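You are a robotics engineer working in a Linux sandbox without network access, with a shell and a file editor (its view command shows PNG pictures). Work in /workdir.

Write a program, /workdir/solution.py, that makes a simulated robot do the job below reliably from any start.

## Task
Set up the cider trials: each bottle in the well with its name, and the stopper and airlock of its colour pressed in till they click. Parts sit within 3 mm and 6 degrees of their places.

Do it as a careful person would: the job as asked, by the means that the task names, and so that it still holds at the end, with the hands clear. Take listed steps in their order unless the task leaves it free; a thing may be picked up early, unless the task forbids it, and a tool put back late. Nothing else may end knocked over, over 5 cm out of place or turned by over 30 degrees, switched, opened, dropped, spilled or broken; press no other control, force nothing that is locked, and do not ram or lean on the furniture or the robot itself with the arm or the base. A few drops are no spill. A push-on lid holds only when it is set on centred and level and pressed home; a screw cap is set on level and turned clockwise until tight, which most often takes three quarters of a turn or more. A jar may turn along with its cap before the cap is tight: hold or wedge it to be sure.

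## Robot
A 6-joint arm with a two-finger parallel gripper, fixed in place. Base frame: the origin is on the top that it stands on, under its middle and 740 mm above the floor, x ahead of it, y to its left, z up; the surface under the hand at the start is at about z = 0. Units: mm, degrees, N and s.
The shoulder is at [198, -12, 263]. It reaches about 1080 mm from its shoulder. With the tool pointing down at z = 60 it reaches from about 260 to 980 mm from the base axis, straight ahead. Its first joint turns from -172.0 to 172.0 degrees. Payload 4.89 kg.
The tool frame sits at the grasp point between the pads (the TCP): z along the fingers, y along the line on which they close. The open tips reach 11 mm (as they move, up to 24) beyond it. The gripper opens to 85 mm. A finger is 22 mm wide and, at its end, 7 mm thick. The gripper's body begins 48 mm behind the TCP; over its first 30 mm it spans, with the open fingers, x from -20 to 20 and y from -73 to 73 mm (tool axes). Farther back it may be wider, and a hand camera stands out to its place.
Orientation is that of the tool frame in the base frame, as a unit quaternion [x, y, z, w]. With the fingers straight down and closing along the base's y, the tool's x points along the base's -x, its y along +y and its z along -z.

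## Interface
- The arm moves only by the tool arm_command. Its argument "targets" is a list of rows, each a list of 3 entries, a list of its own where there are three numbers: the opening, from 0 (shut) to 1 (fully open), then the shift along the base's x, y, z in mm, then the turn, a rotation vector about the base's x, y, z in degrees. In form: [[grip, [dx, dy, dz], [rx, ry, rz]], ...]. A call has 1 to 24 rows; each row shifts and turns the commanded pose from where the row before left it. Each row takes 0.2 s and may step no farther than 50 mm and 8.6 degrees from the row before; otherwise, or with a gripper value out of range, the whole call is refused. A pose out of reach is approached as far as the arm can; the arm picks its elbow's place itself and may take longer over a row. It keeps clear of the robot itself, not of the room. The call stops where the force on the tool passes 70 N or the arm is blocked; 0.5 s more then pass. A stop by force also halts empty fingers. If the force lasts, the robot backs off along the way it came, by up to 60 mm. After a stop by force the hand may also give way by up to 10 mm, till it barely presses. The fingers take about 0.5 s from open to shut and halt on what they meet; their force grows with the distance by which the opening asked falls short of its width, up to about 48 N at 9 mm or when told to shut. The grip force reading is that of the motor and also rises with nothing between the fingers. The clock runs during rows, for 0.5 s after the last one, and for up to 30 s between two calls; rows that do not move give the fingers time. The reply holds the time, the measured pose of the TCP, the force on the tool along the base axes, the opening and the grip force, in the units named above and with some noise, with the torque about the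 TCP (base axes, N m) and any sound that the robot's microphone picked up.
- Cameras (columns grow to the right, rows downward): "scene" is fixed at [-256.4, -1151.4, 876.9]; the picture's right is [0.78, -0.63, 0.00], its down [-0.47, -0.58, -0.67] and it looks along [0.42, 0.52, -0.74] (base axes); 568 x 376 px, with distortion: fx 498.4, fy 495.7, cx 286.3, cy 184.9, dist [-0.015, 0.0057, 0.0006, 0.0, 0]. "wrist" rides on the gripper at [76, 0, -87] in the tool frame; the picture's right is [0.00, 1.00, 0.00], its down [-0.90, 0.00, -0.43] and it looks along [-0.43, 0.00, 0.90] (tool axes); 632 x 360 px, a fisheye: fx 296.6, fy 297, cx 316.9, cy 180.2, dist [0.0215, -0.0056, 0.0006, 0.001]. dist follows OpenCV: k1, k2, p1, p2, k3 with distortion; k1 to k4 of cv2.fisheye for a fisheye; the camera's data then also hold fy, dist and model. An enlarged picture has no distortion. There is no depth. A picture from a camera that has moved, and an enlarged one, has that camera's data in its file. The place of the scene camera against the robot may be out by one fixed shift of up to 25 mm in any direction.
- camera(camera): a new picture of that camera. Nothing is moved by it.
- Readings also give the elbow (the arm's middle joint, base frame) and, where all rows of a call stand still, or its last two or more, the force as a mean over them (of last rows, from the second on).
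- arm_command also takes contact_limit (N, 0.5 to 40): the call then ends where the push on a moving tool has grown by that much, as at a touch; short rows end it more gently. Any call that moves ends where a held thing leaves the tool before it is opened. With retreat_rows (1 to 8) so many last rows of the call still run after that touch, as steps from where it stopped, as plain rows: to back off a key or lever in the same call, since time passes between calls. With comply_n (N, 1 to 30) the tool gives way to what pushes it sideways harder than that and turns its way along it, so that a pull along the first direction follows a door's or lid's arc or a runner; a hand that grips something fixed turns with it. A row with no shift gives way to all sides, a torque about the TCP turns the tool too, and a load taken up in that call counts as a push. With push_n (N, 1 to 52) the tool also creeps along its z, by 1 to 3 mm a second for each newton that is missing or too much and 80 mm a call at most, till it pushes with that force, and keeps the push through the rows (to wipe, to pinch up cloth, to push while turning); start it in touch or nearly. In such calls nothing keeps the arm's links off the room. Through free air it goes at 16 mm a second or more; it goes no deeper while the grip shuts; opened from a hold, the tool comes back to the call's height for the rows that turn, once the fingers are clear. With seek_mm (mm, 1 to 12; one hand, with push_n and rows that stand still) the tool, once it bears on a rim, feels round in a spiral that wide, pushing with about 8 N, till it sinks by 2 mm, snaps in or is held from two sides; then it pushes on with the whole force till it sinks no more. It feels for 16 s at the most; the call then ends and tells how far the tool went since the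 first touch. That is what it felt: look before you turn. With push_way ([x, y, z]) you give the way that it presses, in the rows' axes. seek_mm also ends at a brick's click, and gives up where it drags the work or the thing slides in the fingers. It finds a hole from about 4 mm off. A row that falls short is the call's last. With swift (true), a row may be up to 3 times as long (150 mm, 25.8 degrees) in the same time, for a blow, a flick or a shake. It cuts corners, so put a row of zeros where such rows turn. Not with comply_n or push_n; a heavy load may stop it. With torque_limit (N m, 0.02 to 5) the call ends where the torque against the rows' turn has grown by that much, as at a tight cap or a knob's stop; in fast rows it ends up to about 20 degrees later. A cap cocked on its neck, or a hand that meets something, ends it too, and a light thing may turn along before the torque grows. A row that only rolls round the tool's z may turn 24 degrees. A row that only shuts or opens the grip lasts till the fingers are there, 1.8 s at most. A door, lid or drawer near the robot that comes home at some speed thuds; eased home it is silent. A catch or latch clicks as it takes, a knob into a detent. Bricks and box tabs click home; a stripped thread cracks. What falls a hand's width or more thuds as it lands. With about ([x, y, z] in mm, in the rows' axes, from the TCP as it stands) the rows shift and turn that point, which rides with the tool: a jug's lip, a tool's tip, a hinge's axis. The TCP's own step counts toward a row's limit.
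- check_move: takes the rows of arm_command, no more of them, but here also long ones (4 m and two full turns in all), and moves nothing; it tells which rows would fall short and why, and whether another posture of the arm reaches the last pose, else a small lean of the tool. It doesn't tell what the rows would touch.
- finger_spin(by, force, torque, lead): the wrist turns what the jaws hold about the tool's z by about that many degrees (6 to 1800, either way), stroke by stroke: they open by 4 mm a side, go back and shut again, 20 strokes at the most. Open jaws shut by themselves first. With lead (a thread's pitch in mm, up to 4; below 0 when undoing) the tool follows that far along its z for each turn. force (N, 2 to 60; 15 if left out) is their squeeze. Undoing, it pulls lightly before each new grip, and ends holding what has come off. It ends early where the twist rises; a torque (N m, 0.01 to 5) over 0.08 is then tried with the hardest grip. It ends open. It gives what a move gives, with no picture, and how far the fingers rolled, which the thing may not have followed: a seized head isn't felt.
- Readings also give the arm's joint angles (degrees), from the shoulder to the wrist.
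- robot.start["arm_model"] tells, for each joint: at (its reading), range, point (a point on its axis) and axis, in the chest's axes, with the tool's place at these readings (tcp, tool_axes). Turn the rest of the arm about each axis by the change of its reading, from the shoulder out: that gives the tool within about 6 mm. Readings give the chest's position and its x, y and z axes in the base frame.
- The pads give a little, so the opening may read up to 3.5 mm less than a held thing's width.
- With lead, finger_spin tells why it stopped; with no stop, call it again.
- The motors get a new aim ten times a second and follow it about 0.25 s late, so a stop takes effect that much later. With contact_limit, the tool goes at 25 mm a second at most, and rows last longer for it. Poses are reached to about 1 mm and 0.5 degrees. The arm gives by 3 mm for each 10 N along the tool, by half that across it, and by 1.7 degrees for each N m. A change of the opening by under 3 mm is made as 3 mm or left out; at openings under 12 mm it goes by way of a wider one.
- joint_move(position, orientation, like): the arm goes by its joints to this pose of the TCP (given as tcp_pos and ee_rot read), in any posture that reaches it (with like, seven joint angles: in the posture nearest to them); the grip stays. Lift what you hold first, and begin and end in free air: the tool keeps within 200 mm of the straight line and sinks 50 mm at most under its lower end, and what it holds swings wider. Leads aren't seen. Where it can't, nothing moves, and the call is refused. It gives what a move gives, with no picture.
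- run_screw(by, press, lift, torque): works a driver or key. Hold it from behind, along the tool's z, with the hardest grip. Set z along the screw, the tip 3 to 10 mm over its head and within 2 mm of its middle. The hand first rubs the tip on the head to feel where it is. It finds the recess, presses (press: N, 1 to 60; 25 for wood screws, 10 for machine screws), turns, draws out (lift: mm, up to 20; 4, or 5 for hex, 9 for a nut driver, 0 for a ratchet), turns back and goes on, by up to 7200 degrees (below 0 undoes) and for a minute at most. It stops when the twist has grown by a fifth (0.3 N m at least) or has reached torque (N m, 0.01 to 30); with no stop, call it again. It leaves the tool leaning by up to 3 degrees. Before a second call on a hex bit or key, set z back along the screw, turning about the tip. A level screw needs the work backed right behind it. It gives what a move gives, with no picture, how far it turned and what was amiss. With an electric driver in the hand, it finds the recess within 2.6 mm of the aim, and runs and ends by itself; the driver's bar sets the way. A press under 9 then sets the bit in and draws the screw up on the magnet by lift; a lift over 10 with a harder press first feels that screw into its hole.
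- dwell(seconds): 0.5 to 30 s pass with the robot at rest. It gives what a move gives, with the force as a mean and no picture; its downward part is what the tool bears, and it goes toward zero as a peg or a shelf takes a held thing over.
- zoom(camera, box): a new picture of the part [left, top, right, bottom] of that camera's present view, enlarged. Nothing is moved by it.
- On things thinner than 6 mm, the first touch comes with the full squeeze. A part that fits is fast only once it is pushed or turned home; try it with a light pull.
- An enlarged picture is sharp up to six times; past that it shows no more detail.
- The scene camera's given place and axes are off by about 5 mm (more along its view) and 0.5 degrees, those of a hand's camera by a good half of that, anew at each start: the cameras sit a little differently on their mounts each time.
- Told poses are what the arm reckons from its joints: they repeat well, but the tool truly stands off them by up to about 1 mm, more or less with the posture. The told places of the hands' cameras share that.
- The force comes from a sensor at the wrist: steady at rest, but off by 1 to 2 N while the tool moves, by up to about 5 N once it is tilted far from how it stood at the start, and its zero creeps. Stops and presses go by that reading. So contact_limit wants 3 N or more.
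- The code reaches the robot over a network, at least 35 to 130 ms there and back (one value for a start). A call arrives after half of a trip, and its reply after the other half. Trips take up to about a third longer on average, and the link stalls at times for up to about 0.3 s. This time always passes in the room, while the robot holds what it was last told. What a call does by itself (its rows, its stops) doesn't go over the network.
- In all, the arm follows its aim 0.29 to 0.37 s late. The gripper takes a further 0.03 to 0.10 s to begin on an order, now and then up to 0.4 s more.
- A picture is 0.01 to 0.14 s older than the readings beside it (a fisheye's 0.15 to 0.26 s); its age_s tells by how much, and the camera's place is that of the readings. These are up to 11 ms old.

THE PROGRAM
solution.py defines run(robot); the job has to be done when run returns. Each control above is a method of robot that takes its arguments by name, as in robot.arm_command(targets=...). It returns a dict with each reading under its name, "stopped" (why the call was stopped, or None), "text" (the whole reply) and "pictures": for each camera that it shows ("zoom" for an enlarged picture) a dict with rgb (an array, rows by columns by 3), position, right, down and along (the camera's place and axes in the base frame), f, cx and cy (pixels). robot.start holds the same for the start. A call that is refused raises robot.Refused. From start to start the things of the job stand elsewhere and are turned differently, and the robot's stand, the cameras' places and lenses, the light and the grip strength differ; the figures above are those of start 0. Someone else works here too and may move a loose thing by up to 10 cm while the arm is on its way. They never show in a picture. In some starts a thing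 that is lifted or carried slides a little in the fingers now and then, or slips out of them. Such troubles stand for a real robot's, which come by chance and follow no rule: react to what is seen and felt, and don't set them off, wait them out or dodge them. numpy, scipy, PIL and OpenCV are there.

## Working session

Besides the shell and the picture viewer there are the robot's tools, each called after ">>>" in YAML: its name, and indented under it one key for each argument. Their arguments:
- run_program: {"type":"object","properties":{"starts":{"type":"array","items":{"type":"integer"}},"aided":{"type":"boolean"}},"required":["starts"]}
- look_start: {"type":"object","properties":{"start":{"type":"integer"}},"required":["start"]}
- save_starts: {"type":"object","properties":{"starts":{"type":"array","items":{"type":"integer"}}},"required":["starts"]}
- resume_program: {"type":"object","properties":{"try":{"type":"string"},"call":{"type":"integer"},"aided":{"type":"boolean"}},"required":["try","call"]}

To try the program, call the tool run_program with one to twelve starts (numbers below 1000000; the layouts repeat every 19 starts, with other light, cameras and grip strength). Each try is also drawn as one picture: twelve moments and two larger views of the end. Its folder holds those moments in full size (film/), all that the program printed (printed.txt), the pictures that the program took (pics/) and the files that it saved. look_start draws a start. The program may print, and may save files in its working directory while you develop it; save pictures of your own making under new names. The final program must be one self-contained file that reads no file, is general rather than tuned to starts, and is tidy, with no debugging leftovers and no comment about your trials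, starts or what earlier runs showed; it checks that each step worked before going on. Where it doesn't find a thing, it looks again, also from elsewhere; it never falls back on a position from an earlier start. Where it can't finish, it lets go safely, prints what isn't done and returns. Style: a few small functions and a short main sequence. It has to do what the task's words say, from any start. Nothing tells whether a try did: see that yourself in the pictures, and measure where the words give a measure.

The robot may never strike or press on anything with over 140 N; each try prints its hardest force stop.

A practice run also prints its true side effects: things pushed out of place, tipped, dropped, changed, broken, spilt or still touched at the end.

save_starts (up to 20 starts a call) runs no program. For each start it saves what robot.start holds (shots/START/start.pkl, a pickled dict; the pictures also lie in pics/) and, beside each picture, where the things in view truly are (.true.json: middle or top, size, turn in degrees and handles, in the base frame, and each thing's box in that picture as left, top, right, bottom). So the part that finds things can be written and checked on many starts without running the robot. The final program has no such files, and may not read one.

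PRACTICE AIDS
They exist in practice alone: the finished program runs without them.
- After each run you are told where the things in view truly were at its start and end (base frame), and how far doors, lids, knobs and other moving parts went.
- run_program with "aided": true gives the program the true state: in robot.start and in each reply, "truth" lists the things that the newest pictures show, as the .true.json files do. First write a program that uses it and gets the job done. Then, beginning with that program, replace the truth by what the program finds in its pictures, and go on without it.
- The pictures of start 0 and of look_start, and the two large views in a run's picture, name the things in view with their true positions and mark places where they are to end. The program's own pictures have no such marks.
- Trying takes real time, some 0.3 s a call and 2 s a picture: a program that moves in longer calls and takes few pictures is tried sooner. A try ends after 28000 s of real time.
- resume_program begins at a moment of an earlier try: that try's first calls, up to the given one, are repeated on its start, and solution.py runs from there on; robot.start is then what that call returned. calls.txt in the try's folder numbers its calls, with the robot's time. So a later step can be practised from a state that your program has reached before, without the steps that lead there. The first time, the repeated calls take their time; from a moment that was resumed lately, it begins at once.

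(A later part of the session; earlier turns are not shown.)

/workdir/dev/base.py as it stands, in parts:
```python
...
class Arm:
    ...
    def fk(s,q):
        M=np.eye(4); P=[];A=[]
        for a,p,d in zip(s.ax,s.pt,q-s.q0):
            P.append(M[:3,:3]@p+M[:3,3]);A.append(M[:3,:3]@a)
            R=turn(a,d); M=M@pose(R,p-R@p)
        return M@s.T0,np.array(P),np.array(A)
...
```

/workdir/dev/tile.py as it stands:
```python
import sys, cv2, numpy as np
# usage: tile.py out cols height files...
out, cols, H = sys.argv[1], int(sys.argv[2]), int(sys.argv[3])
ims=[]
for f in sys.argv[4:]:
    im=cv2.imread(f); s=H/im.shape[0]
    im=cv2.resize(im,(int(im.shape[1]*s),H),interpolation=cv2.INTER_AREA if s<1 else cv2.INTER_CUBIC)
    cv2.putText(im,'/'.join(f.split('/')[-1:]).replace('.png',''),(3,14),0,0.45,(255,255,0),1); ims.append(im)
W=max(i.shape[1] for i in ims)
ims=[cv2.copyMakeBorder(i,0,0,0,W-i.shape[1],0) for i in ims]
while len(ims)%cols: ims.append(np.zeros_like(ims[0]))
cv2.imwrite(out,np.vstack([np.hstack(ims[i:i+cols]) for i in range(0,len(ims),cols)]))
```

View /workdir/dev/t.png

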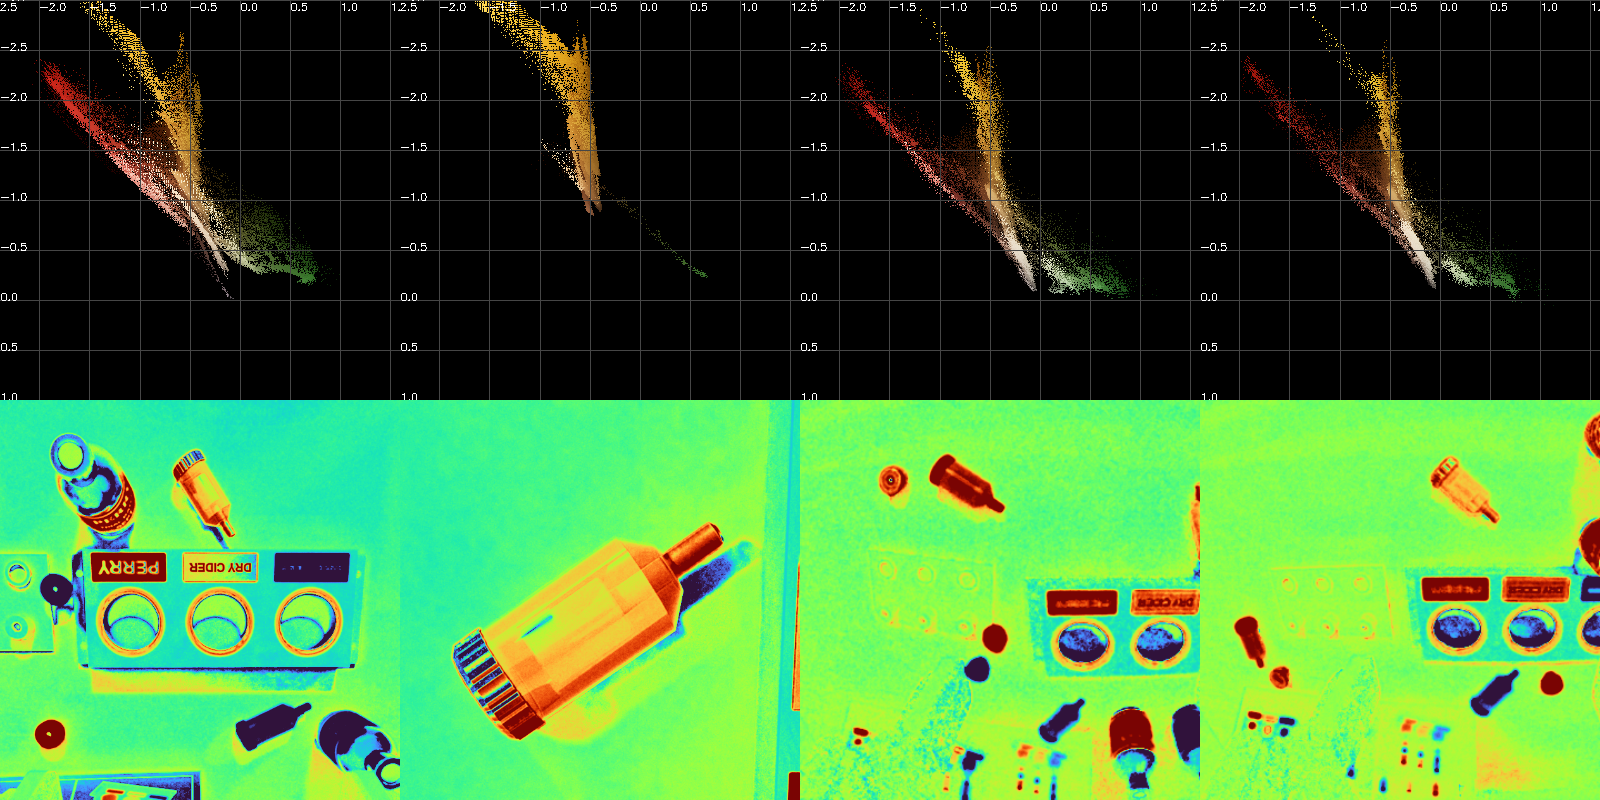

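```bash
mkdir -p /workdir/src; cd /workdir; cat > src/a_model.py <<'E'
"""Set up the cider trials: bottles into their wells, then the stoppers, then the airlocks.

Every part is a solid of revolution.  It is found by its colour and outline in pictures of the
hand camera, taken with a grasp that suits both its place and its seat, measured again in the
fingers, and put in by touch.  Units are mm, degrees and N; poses are 4 x 4 matrices.
"""
import itertools
from dataclasses import dataclass, replace
from functools import lru_cache

import cv2
import numpy as np
from scipy.optimize import least_squares
from scipy.spatial.transform import Rotation

# ---------------------------------------------------------------- the things of the job

COLOURS = ("red", "yellow", "green")
UP = np.array([0.0, 0.0, 1.0])

RACK_TOP, WELL_FLOOR, WELL_RADIUS, RIM_RADIUS = 32.0, 8.0, 29.0, 34.0
WELLS = (-90.0, 0.0, 90.0)
PLATE_OFFSET, PLATE_HALF = -53.0, (36.0, 13.0)
SOCKETS = [(x, 25.0) for x in (-55.0, 0.0, 55.0)]
LEAFLET_HALF_WIDTH, LEAFLET_HEIGHT, LEAFLET_LEAN, LEAFLET_DEPTH = 210.0, 265.0, 140.0, 195.0


@dataclass(frozen=True)
class Kind:
    """A solid of revolution, measured along its axis from its middle."""
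    name: str
    pieces: tuple       # convex pieces from the bottom up: (is coloured, (height, radius), ...)
    hole: tuple         # (height, radius) of the dark opening in its top, if it has one
    seat: float         # height of its middle above the table when it is home
    entry: float        # how far it goes into its seat
    grips: tuple        # (height, how far the finger tips reach past that point, cost)

    @property
    def rings(self):
        return np.array([ring for piece in self.pieces for ring in piece[1:]])

    @property
    def half_length(self):
        return self.rings[-1, 0]


BOTTLE = Kind("bottle",
              ((False, (-67.5, 26), (-65.5, 28), (-57.5, 28)),
               (True, (-57.5, 28.1), (6.5, 28.1)),
               (False, (6.5, 28), (14, 28), (27, 24), (42, 12.8)),
               (False, (42, 12.7), (59.5, 12.7)),
               (False, (59.5, 14.2), (66.5, 14.2), (67.5, 13.2))),
              hole=(66.5, 9.0), seat=75.5, entry=24.0, grips=((62, 14, 0),))
STOPPER = Kind("stopper",
               ((True, (-13, 7.5), (-9, 8.6), (1, 8.9)),
                (True, (1, 14.1), (12, 14.1), (13, 13.1))),
               hole=(11.5, 4.1), seat=142.0, entry=14.0, grips=((7, 5, 0),))
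AIRLOCK = Kind("airlock",
               ((True, (-42, 2.7), (-40.5, 3.85), (-24, 3.85)),
                (True, (-24, 7), (-16, 15.5), (30, 15.5)),
                (True, (30, 16.9), (40, 16.9), (42, 15.3))),
               hole=(), seat=179.0, entry=18.0, grips=((10, 10, 0),))
KINDS = (BOTTLE, STOPPER, AIRLOCK)


class Trouble(Exception):
    """A step did not work out."""


# ---------------------------------------------------------------- geometry

def unit(v):
    return v / np.maximum(np.linalg.norm(v, axis=-1, keepdims=True), 1e-9)


def angle(a, b):
    return np.degrees(np.arccos(np.clip(np.sum(unit(a) * unit(b), -1), -1, 1)))


def heading(degrees):
    a = np.radians(degrees)
    return np.stack([np.cos(a), np.sin(a), np.zeros_like(a)], -1)


def frame(origin, z, x=(0.8, 0.6, 0.001)):
    """The pose with this origin and z axis whose x axis is nearest to x."""
    origin, z, x = np.broadcast_arrays(origin, unit(np.asarray(z, float)), x)
    y = unit(np.cross(z, x))
    pose = np.zeros(z.shape[:-1] + (4, 4))
    pose[..., :3, :] = np.stack([np.cross(y, z), y, z, origin], -1)
    pose[..., 3, 3] = 1
    return pose


def turned(rotvec):
    pose = np.tile(np.eye(4), np.shape(rotvec)[:-1] + (1, 1))
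    pose[..., :3, :3] = Rotation.from_rotvec(rotvec, degrees=True).as_matrix()
    return pose


def shifted(pose, shift):
    shift = np.asarray(shift, float)
    moved = pose + np.zeros(shift.shape[:-1] + (1, 1))
    moved[..., :3, 3] += shift
    return moved


def apply(pose, points):
    return points @ np.swapaxes(pose[..., :3, :3], -1, -2) + pose[..., None, :3, 3]


def grid(*axes):
    return np.stack(np.meshgrid(*axes, indexing="ij"), -1).reshape(-1, len(axes)).astype(float)


def circle(radius, centre, count=16):
    return radius * heading(np.arange(count) * 360 / count) + centre


def box_distance(points, low, high):
    out = np.maximum(np.subtract(low, points), points - high)
    return np.linalg.norm(np.maximum(out, 0), axis=-1) + np.minimum(out.max(-1), 0)


def round_distance(height, radial, rings):
    """Distance to a convex solid of revolution, from cylinder coordinates."""
    heights, radii = np.transpose(rings)
    along = np.maximum(heights[0] - height, height - heights[-1])
    across = radial - np.interp(height, heights, radii)
    return np.hypot(np.maximum(along, 0), np.maximum(across, 0)) + np.minimum(np.maximum(along, across), 0)


@dataclass(frozen=True, eq=False)
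class Part:
    """A bottle, stopper or airlock; the z axis of its pose points from its foot to its top."""
    kind: Kind
    colour: str
    pose: np.ndarray

    def __str__(self):
        return f"{self.colour} {self.kind.name}"

    @property
    def key(self):
        return self.kind, self.colour

    @property
    def centre(self):
        return self.pose[:3, 3]

    @property
    def axis(self):
        return self.pose[:3, 2]

    def at(self, pose):
        return replace(self, pose=pose)

    def surface(self):
        heights = np.linspace(-1, 1, int(self.kind.half_length / 6) + 2) * self.kind.half_length
        radii = np.interp(heights, *self.kind.rings.T)
        return apply(self.pose, np.vstack([circle(r, h * UP, 8) for h, r in zip(heights, radii)]))

    def distance(self, points):
        offset = points - self.centre
        span = np.linalg.norm(offset, axis=-1)
        distance = span - self.kind.half_length - 8
        near = distance < 80
        height = offset[near] @ self.axis
        radial = np.sqrt(np.maximum(span[near] ** 2 - height ** 2, 0))
        distance[near] = np.min([round_distance(height, radial, p[1:]) for p in self.kind.pieces], 0)
        return distance


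def rack_distance(p):
    block = box_distance(p, (-135, -70, -50), (135, 45, RACK_TOP))
    flange = box_distance(p, (-150, -70, -50), (150, 45, 6))
    from_well = np.hypot(np.min([abs(p[..., 0] - x) for x in WELLS], 0), p[..., 1])
    well = np.minimum(WELL_RADIUS - from_well, p[..., 2] - WELL_FLOOR)
    return np.minimum(np.maximum(block, well), flange)


def board_distance(p):
    radial = np.hypot(np.min([abs(p[..., 0] - x) for x, _ in SOCKETS], 0), abs(p[..., 1]) - SOCKETS[0][1])
    top = np.where(p[..., 1] > 0, 26, 12)
    boss = round_distance(p[..., 2] - top, radial, ((-50, 13), (0, 13)))
    return np.minimum(box_distance(p, (-85, -50, -50), (85, 50, 6)), boss)


def leaflet_distance(p):
    """The leaflet leans back towards +y from its front edge; the wall lies behind it."""
    face = (p[..., 2] * LEAFLET_LEAN - p[..., 1] * LEAFLET_HEIGHT) / np.hypot(LEAFLET_LEAN, LEAFLET_HEIGHT)
    box = box_distance(p, (-LEAFLET_HALF_WIDTH, 0, -50), (LEAFLET_HALF_WIDTH, LEAFLET_DEPTH, LEAFLET_HEIGHT))
    return np.minimum(np.maximum(face, box) - 4, LEAFLET_DEPTH + 20 - p[..., 1])


def stand_distance(p):
    mast = np.hypot(p[..., 0] + 85, p[..., 1] + 175) - 35
    return np.minimum(mast, box_distance(p, (-135, -240, -50), (150, 115, 100)))


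class World:
    """What is known to stand on the table."""
    SHAPES = {"rack": rack_distance, "board": board_distance, "leaflet": leaflet_distance}

    def __init__(self, fixtures=(), parts=(), wells=()):
        self.fixtures, self.parts, self.wells = dict(fixtures), dict(parts), dict(wells)

    def changed(self, add=(), drop=()):
        parts = {**self.parts, **{part.key: part for part in add}}
        gone = [part.key for part in drop]
        return World(self.fixtures, {k: p for k, p in parts.items() if k not in gone}, self.wells)

    def home(self, kind, colour):
        well = apply(self.fixtures["rack"], np.array([[self.wells[colour], 0, kind.seat]]))[0]
        return Part(kind, colour, frame(well, UP))

    def distance(self, points):
        distance = np.minimum(points[..., 2], stand_distance(points))
        for name, pose in self.fixtures.items():
            distance = np.minimum(distance, self.SHAPES[name]((points - pose[:3, 3]) @ pose[:3, :3]))
        for part in self.parts.values():
            distance = np.minimum(distance, part.distance(points))
        return distance


# ---------------------------------------------------------------- the arm's shape and reach

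SHOULDER = np.array([60.0, 0.0, 263.0])
UPPER_ARM, FOREARM, SIDE_OFFSET, WRIST_LINK, TOOL_LENGTH = 425.0, 392.0, 134.0, 100.0, 242.0
JOINT_RANGE = np.array([[-165, -60, 8, -60, 20, -170], [165, 108, 157, 265, 160, 170]], float)
CAMERA = frame(np.array([76.0, 0.0, -87.0]), (-0.43, 0.0, 0.903), (0.0, 1.0, 0.0))
TIP, FULL_OPENING = 24.0, 85.0


def forward(joints):
    """The tool's pose, and the arm as balls (centres, radii), for these joint angles."""
    q = np.radians(np.moveaxis(joints, -1, 0))[..., None]
    out = heading(joints[..., 0])
    side = np.cross(UP, out)
    pitch = q[1] + q[2] - q[3]
    elbow = SHOULDER + UPPER_ARM * (np.sin(q[1]) * out + np.cos(q[1]) * UP)
    wrist = elbow + FOREARM * (np.sin(q[1] + q[2]) * out + np.cos(q[1] + q[2]) * UP)
    link = np.cos(pitch) * out - np.sin(pitch) * UP
    z = np.cos(q[4]) * side + np.sin(q[4]) * np.cross(side, link)
    x = -np.cos(q[5]) * link - np.sin(q[5]) * np.cross(z, link)
    knee = wrist + SIDE_OFFSET * side
    hub = knee + WRIST_LINK * link
    balls = [(elbow + (wrist - elbow) * t + 7 * side, 42) for t in np.linspace(0.1, 1, 10)]
    balls += [(elbow + y * side, 60) for y in (15, 80, 145)]
    balls += [(elbow + (SHOULDER - elbow) * t + 138 * side, 56) for t in (0.15, 0.3, 0.45)]
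    balls += [(wrist - 12 * side, 46), (wrist + 65 * side, 44), (knee - 18 * link, 48), (knee + 45 * link, 44),
              (hub - 18 * z, 48), (hub + 45 * z, 44)]
    centres, radii = zip(*balls)
    return frame(hub + TOOL_LENGTH * z, z, x), np.stack(centres, -2), np.array(radii, float)


def inverse(pose):
    """The joint angles for tool poses, in the posture that the arm starts in; NaN if out of reach."""
    x, y, z, tcp = np.moveaxis(pose[..., :3, :], -1, 0)
    hub = tcp - TOOL_LENGTH * z - SHOULDER
    with np.errstate(invalid="ignore"):
        pan = np.arctan2(hub[..., 1], hub[..., 0]) - np.arcsin(SIDE_OFFSET / np.hypot(hub[..., 0], hub[..., 1]))
        out = heading(np.degrees(pan))
        pitch = np.arctan2(-np.sum(z * out, -1), -z[..., 2])
        link = np.cos(pitch)[..., None] * out - np.sin(pitch)[..., None] * UP
        wrist = hub - WRIST_LINK * link
        ahead, height = np.sum(wrist * out, -1), wrist[..., 2]
        bend = np.arccos((ahead ** 2 + height ** 2 - UPPER_ARM ** 2 - FOREARM ** 2) / (2 * UPPER_ARM * FOREARM))
        lift = np.arctan2(ahead, height) - np.arctan2(FOREARM * np.sin(bend), UPPER_ARM + FOREARM * np.cos(bend))
        swing = np.arccos(np.sum(z * np.cross(UP, out), -1))
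    roll = np.arctan2(np.sum(y * link, -1), -np.sum(x * link, -1))
    joints = np.degrees(np.stack([pan, lift, bend, lift + bend - pitch, swing, roll], -1))
    valid = np.all((joints > JOINT_RANGE[0]) & (joints < JOINT_RANGE[1]), -1) & (ahead > 140)
    return np.where(valid[..., None], joints, np.nan)


def tip_reach(opening):
    return np.interp(opening, (28, 42, 56, FULL_OPENING), (TIP, 23, 20.5, 11))


def hand_balls(opening):
    """The hand as rows of (x, y, z, radius) in the tool frame, a margin included for its bulk."""
    inner, tip = opening / 2, tip_reach(opening)
    finger = np.vstack([grid((-11, -4, 4, 11), (inner, inner + 7.5), tip - np.array([0, 8, 18, 28, 37]), [0]),
                        grid((-7, 7), [inner + 13], tip - np.array([6, 18, 30]), [0]),
                        grid((-6, 6), [inner + 15], [tip - 48], [15]),
                        [[0, inner / 2 + 38, -48, 15], [0, inner / 5 + 52, -70, 15], [0, 20, -72, 26]]])
    body = [[0, 0, -105, 42], [0, 0, -135, 42], [0, 0, -165, 44], [-38, 0, -92, 20], [-38, 0, -115, 20],
            [55, 0, -112, 14], [82, 0, -97, 28]]
    return np.vstack([finger, finger * (1, -1, 1, 1), body])


def clearance(world, joints, opening, held=None):
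    """Least gap between the world and the arm, the hand and what it holds; -inf where out of reach."""
    gaps = np.full(joints.shape[:-1], -np.inf)
    valid = ~np.isnan(joints[..., 0])
    tool, centres, radii = forward(joints[valid])
    balls = hand_balls(opening)
    if held is not None:
        balls = np.vstack([balls, np.pad(held.surface(), ((0, 0), (0, 1)))])
    hand = apply(tool, balls[:, :3])
    forearm = np.linalg.norm(hand[:, -1 if held is None else len(hand_balls(opening)) - 1, None] - centres[:, :10],
                             axis=-1).min(-1) - 75
    gaps[valid] = np.minimum.reduce([(world.distance(hand) - balls[:, 3]).min(-1), forearm,
                                     (world.distance(centres) - radii - 6).min(-1)])
    return gaps


def between(start, end, step):
    count = int(np.abs(end - start).max() / step) + 2
    return np.linspace(start, end, count)


def raised(joints, lift):
    """The posture with the hand higher by about this much, leaning as before."""
    pose = forward(joints)[0]
    inward = unit((SHOULDER - pose[:3, 3]) * (1, 1, 0))
    options = inverse(shifted(pose, lift * UP + np.outer((0, 25, 50, 100, 160, -50, -100), inward)))
    return next((q for q in options if not np.isnan(q[0])), joints)


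def find_route(world, start, goal, opening, held=None):
    """Postures that lead from start to goal well clear of everything, or None."""
    ends = clearance(world, np.array([start, goal]), opening, held)
    lifts = sorted(itertools.product((0, 60, 130, 210, 300), repeat=2), key=sum)
    for wanted, (first, last) in itertools.product((25, 8), lifts):
        corners = [start, raised(start, first), raised(goal, last), goal]
        for middle in ([], [np.clip((corners[1] + corners[2]) / 2, (-100, -5, 50, 60, 50, -170), 170)]):
            stops = corners[:2] + middle + corners[2:]
            route = np.vstack([between(a, b, 2.0)[1:] for a, b in zip(stops, stops[1:])])
            travel = np.cumsum(np.abs(np.diff(route, axis=0, prepend=[start])).max(1))
            needed = np.minimum.reduce([ends[0] - 3 + 1.5 * travel, ends[1] - 3 + 1.5 * (travel[-1] - travel),
                                        np.full(len(route), wanted)])
            if np.all(clearance(world, route, opening, held) >= needed):
                return route
    return None
E
cat > dev/t_kin.py <<'E'
import sys,pickle,types,time; sys.path[:0]=['src','dev']
from a_model import *
import base
d=pickle.load(open('shots/0/start.pkl','rb')); A=base.Arm(types.SimpleNamespace(start=d))
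rng=np.random.default_rng(0)
Q=rng.uniform([-110,0,40,60,40,-160],[0,60,130,170,140,160],(200,6))
T=forward(Q)[0]; T2=np.array([A.fk(q)[0] for q in Q])
print(np.abs(T-T2).max(0)); print(np.nanmax(np.abs(inverse(T)-Q)), np.isnan(inverse(T)[:,0]).mean())
w=World()
for q1,q2 in ((-109,-20),(-118,-5),(-115,10),(-109,20),(-112,30),(-118,40),(-130,50),(-105,20),(-121.8,48.1),(-119.3,45.2)):
    print(q1,q2,clearance(w,np.array([[q1,q2,100-q2,100,90,q1]],float),85))
E
python3 dev/t_kin.py
```

```text
[[0.   0.   0.   0.17]
 [0.   0.   0.   0.11]
 [0.   0.   0.   0.13]
 [0.   0.   0.   0.  ]]
7.815970093361102e-14 0.0
-109 -20 [-13.34]
-118 -5 [-29.08]
-115 10 [-18.01]
-109 20 [4.69]
-112 30 [-17.02]
-118 40 [-21.85]
-130 50 [-1.76]
-105 20 [20.02]
-121.8 48.1 [1.15]
-119.3 45.2 [-5.1]
```

```bash
cd /workdir; python3 - <<'E'
s=open('src/a_model.py').read()
s=s.replace("p[..., 1] + 175) - 35","p[..., 1] + 175) - 38")
s=s.replace("""    body = [[0, 0, -105, 42], [0, 0, -135, 42], [0, 0, -165, 44], [-38, 0, -92, 20], [-38, 0, -115, 20],
            [55, 0, -112, 14], [82, 0, -97, 28]]
    return np.vstack([finger, finger * (1, -1, 1, 1), body])
""","""    body = [[82, 0, -97, 28], [55, 0, -112, 14], [0, 0, -105, 42], [0, 0, -135, 42], [0, 0, -165, 44],
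            [-38, 0, -92, 20], [-38, 0, -115, 20]]
    return np.vstack([body, finger, finger * (1, -1, 1, 1)])
""")
s=s.replace("""    forearm = np.linalg.norm(hand[:, -1 if held is None else len(hand_balls(opening)) - 1, None] - centres[:, :10],
                             axis=-1).min(-1) - 75
    gaps[valid] = np.minimum.reduce([(world.distance(hand) - balls[:, 3]).min(-1), forearm,
""","""    camera_to_forearm = np.linalg.norm(hand[:, :1] - centres[:, :10], axis=-1).min(-1) - 75
    gaps[valid] = np.minimum.reduce([(world.distance(hand) - balls[:, 3]).min(-1), camera_to_forearm,
""")
open('src/a_model.py','w').write(s)
E
cat > dev/e5.py <<'E'
import pickle
class Arm:
    def __init__(self, robot):
        self.robot, self.grip = robot, 1.0
        self.note(robot.start)
    def note(self, reply):
        self.pose = np.eye(4); self.pose[:3, :3] = Rotation.from_quat(reply["ee_rot"]).as_matrix(); self.pose[:3, 3] = reply["tcp_pos"]
        self.joints = np.delete(reply["joint angles"], 2)
    def through(self, poses):
        rows=[]; A=self.pose
        for B in poses:
            d=B[:3,3]-A[:3,3]; w=Rotation.from_matrix(B[:3,:3]@A[:3,:3].T).as_rotvec(degrees=True)
            n=int(max(np.linalg.norm(d)/48,np.linalg.norm(w)/8.4))+1
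            rows+=[[self.grip,(d/n).tolist(),(w/n).tolist()]]*n; A=B
        rows+=[[self.grip,[0,0,0],[0,0,0]]]
        for i in range(0,len(rows),24):
            r=self.robot.arm_command(targets=rows[i:i+24]); self.note(r)
            if r['stopped'] or 'out of reach' in r['text']: print(r['text'][:300])
def run(robot):
    a=Arm(robot); sc=robot.start['pictures']['scene']
    P=sc['position']-sc['along']*sc['position'][2]/sc['along'][2]; print(P)
    w=World(); out=[]
    rad=unit((P-SHOULDER)*(1,1,0))
    for k,(off,tilt,box) in enumerate(((0,0,[116,0,516,240]),(-200,10,[0,0,632,230]),(200,25,[146,0,486,230]))):
        Q=P+off*rad
        d=unit(UP-np.tan(np.radians(tilt))*rad)
        C=frame(Q+600*d,-d,heading(np.arange(0,360,15.)))@turned(np.array([-13.,0,0]))
        T=C@np.linalg.inv(CAMERA); q=inverse(T); g=clearance(w,q,85)
        cost=np.where(g>10,100*(1-abs(C[:,:3,0]@rad))+np.abs(q-a.joints).max(1)*.05,np.inf); i=np.argmin(cost)
        if not np.isfinite(cost[i]): print('no view',k); continue
        route=find_route(w,a.joints,q[i],85); a.through(list(forward(route[2:-1:3])[0])+[T[i]])
        p=robot.zoom(camera='wrist',box=box)['pictures']['zoom']; print(T[i][:3,3].round(),a.pose[:3,3],p['f'],p['cx'],p['cy'],p['rgb'].shape); p['T']=a.pose; out.append(p)
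    pickle.dump(out,open('views.pkl','wb'))
E
cat src/a_model.py dev/e5.py > solution.py
```

```text
(no output)
```

>>> run_program:
  starts: [0,14,16]

```text
start 0: the program ran to its end; ended at 8 s after 6 calls; force stops 0; side effects: none; picture: runs/010_start0/film.png
truly, at the start (base frame, mm): sweet cider bottle middle [158.0, -330.0, 68.0], turned -150.0 degrees; dry cider bottle middle [-74.0, -581.0, 68.0], turned 91.0 degrees; perry bottle middle [27.0, -545.0, 68.0], turned -41.0 degrees; red stopper middle [179.0, -725.0, 12.0], turned -139.0 degrees; red airlock middle [226.0, -591.0, 16.0], turned -116.0 degrees; yellow stopper middle [273.0, -792.0, 13.0], turned 53.0 degrees; yellow airlock middle [256.0, -936.0, 16.0], turned 52.0 degrees; green stopper middle [255.0, -684.0, 13.0], turned -54.0 degrees; green airlock middle [-2.0, -792.0, 16.0], turned -89.0 degrees; airlock board middle [168.0, -845.0, 13.0], turned -90.0 degrees
truly, at the end (base frame, mm): sweet cider bottle middle [158.0, -330.0, 68.0], turned -150.0 degrees; dry cider bottle middle [-74.0, -581.0, 68.0], turned 91.0 degrees; perry bottle middle [27.0, -545.0, 68.0], turned -41.0 degrees; red stopper middle [179.0, -725.0, 12.0], turned -139.0 degrees; red airlock middle [226.0, -591.0, 16.0], turned -116.0 degrees; yellow stopper middle [273.0, -792.0, 13.0], turned 53.0 degrees; yellow airlock middle [256.0, -936.0, 16.0], turned 52.0 degrees; green stopper middle [255.0, -684.0, 13.0], turned -54.0 degrees; green airlock middle [-2.0, -792.0, 16.0], turned -89.0 degrees
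[ 240.95860258 -537.16861874    0.        ]
[ 295. -523.  499.] [ 294.1 -522.4  498.6] 341.3 317.8 417.3 (632, 632, 3)
[ 205. -266.  494.] [ 205.5 -266.   494.3] 147.3 315.8 315.8 (632, 632, 3)
[ 291. -513.  454.] [ 290.4 -512.8  453.4] 425.7 318.0 443.1 (632, 632, 3)

start 14: the program ran to its end; ended at 10 s after 6 calls; force stops 0; side effects: none; picture: runs/010_start14/film.png
truly, at the start (base frame, mm): sweet cider bottle middle [300.0, -179.0, 68.0], turned 140.0 degrees; dry cider bottle middle [438.0, -85.0, 68.0], turned -99.0 degrees; perry bottle middle [365.0, -38.0, 68.0], turned -40.0 degrees; red stopper middle [610.0, -675.0, 13.0], turned 113.0 degrees; red airlock middle [720.0, -438.0, 16.0], turned -80.0 degrees; yellow stopper middle [672.0, -403.0, 13.0], turned -39.0 degrees; yellow airlock middle [768.0, -478.0, 16.0], turned 38.0 degrees; green stopper middle [708.0, -631.0, 13.0], turned -99.0 degrees; green airlock middle [577.0, -219.0, 16.0], turned -129.0 degrees; leaflet middle [854.0, -321.0, 133.0], turned -47.0 degrees; demerara jar middle [385.0, 230.0, 63.0], turned -51.0 degrees
truly, at the end (base frame, mm): sweet cider bottle middle [300.0, -179.0, 68.0], turned 140.0 degrees; dry cider bottle middle [438.0, -85.0, 68.0], turned -99.0 degrees; perry bottle middle [365.0, -38.0, 68.0], turned -40.0 degrees; red stopper middle [610.0, -675.0, 13.0], turned 113.0 degrees; red airlock middle [720.0, -438.0, 16.0], turned -80.0 degrees; yellow stopper middle [672.0, -403.0, 13.0], turned -39.0 degrees; yellow airlock middle [768.0, -478.0, 16.0], turned 38.0 degrees; green stopper middle [708.0, -631.0, 13.0], turned -99.0 degrees; green airlock middle [577.0, -219.0, 16.0], turned -129.0 degrees; leaflet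 middle [854.0, -321.0, 133.0], turned -47.0 degrees
[ 700.88943776 -308.75277868    0.        ]
[ 729. -261.  499.] [ 728.2 -260.2  498.4] 341.3 317.8 417.3 (632, 632, 3)
[ 470. -136.  492.] [ 470.7 -136.6  491.9] 147.3 315.8 315.8 (632, 632, 3)
[ 719. -256.  454.] [ 719.  -256.7  454. ] 425.7 318.0 443.1 (632, 632, 3)

start 16: the program ran to its end; ended at 12 s after 7 calls; force stops 0; side effects: none; picture: runs/010_start16/film.png
truly, at the start (base frame, mm): sweet cider bottle middle [384.0, 35.0, 68.0], turned -123.0 degrees; dry cider bottle middle [193.0, -234.0, 68.0], turned 5.0 degrees; perry bottle middle [343.0, -380.0, 68.0], turned 2.0 degrees; red stopper middle [544.0, -164.0, 13.0], turned 137.0 degrees; red airlock middle [738.0, -445.0, 16.0], turned -130.0 degrees; yellow stopper middle [534.0, -104.0, 13.0], turned 21.0 degrees; yellow airlock middle [683.0, -370.0, 16.0], turned 34.0 degrees; green stopper middle [601.0, -349.0, 12.0], turned 2.0 degrees; green airlock middle [618.0, -538.0, 16.0], turned -42.0 degrees
truly, at the end (base frame, mm): sweet cider bottle middle [384.0, 35.0, 68.0], turned -123.0 degrees; dry cider bottle middle [193.0, -234.0, 68.0], turned 5.0 degrees; perry bottle middle [343.0, -380.0, 68.0], turned 2.0 degrees; red stopper middle [544.0, -164.0, 13.0], turned 137.0 degrees; red airlock middle [738.0, -445.0, 16.0], turned -130.0 degrees; yellow stopper middle [534.0, -104.0, 13.0], turned 21.0 degrees; yellow airlock middle [683.0, -370.0, 16.0], turned 34.0 degrees; green stopper middle [601.0, -349.0, 12.0], turned 2.0 degrees; green airlock middle [618.0, -538.0, 16.0], turned -42.0 degrees
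[ 588.31437696 -148.84851408    0.        ]
[603. -95. 499.] [603.  -94.9 498.9] 341.3 317.8 417.3 (632, 632, 3)
[352. -32. 496.] [351.2 -32.4 495.6] 147.3 315.8 315.8 (632, 632, 3)
[592. -92. 452.] [592.4 -92.2 451.6] 425.7 318.0 443.1 (632, 632, 3)
```

```bash
cd /workdir; python3 dev/tile.py dev/t.png 3 420 runs/010*/pics/*zoom.png runs/011*/pics/*zoom.png; python3 - <<'E'
import pickle,json,numpy as np
for s in [x for x in range(19) if x!=11]:
    sc=pickle.load(open(f'shots/{s}/start.pkl','rb'))['pictures']['scene']; P=sc['position']-sc['along']*sc['position'][2]/sc['along'][2]
    T=json.load(open(f'shots/{s}/pics/000_scene.true.json'))['things']; C=np.array([t['centre'] for t in T if t['name'].split()[-1] in('bottle','stopper','airlock')])
    print(s,(P-C.mean(0))[:2].round(),np.linalg.norm((C-P)[:,:2],axis=1).max().round(),end=' | ')
E
```

```text
0 [ 97. 127.] 399.0 | 1 [30. 49.] 400.0 | 2 [ 74. 131.] 422.0 | 3 [-85.  77.] 391.0 | 4 [68. 59.] 438.0 | 5 [136. 218.] 494.0 | 6 [71. 84.] 374.0 | 7 [244. 159.] 462.0 | 8 [ 72. 100.] 446.0 | 9 [74. 32.] 409.0 | 10 [183.  79.] 422.0 | 12 [ 42. -23.] 329.0 | 13 [14. 94.] 356.0 | 14 [128.  41.] 431.0 | 15 [78. 93.] 343.0 | 16 [ 73. 134.] 404.0 | 17 [-47.  -7.] 432.0 | 18 [147. -71.] 422.0 | [ WARN:0@0.118] global loadsave.cpp:275 findDecoder imread_('runs/011*/pics/*zoom.png'): can't open/read file: check file path/integrity
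Traceback (most recent call last):
  File "/workdir/dev/tile.py", line 6, in <module>
    im=cv2.imread(f); s=H/im.shape[0]
                          ^^^^^^^^
AttributeError: 'NoneType' object has no attribute 'shape'
```

```bash
cd /workdir; python3 dev/tile.py dev/t.png 3 440 runs/010_start14/pics/*zoom.png runs/010_start16/pics/*zoom.png
```

```text
(no output)
```

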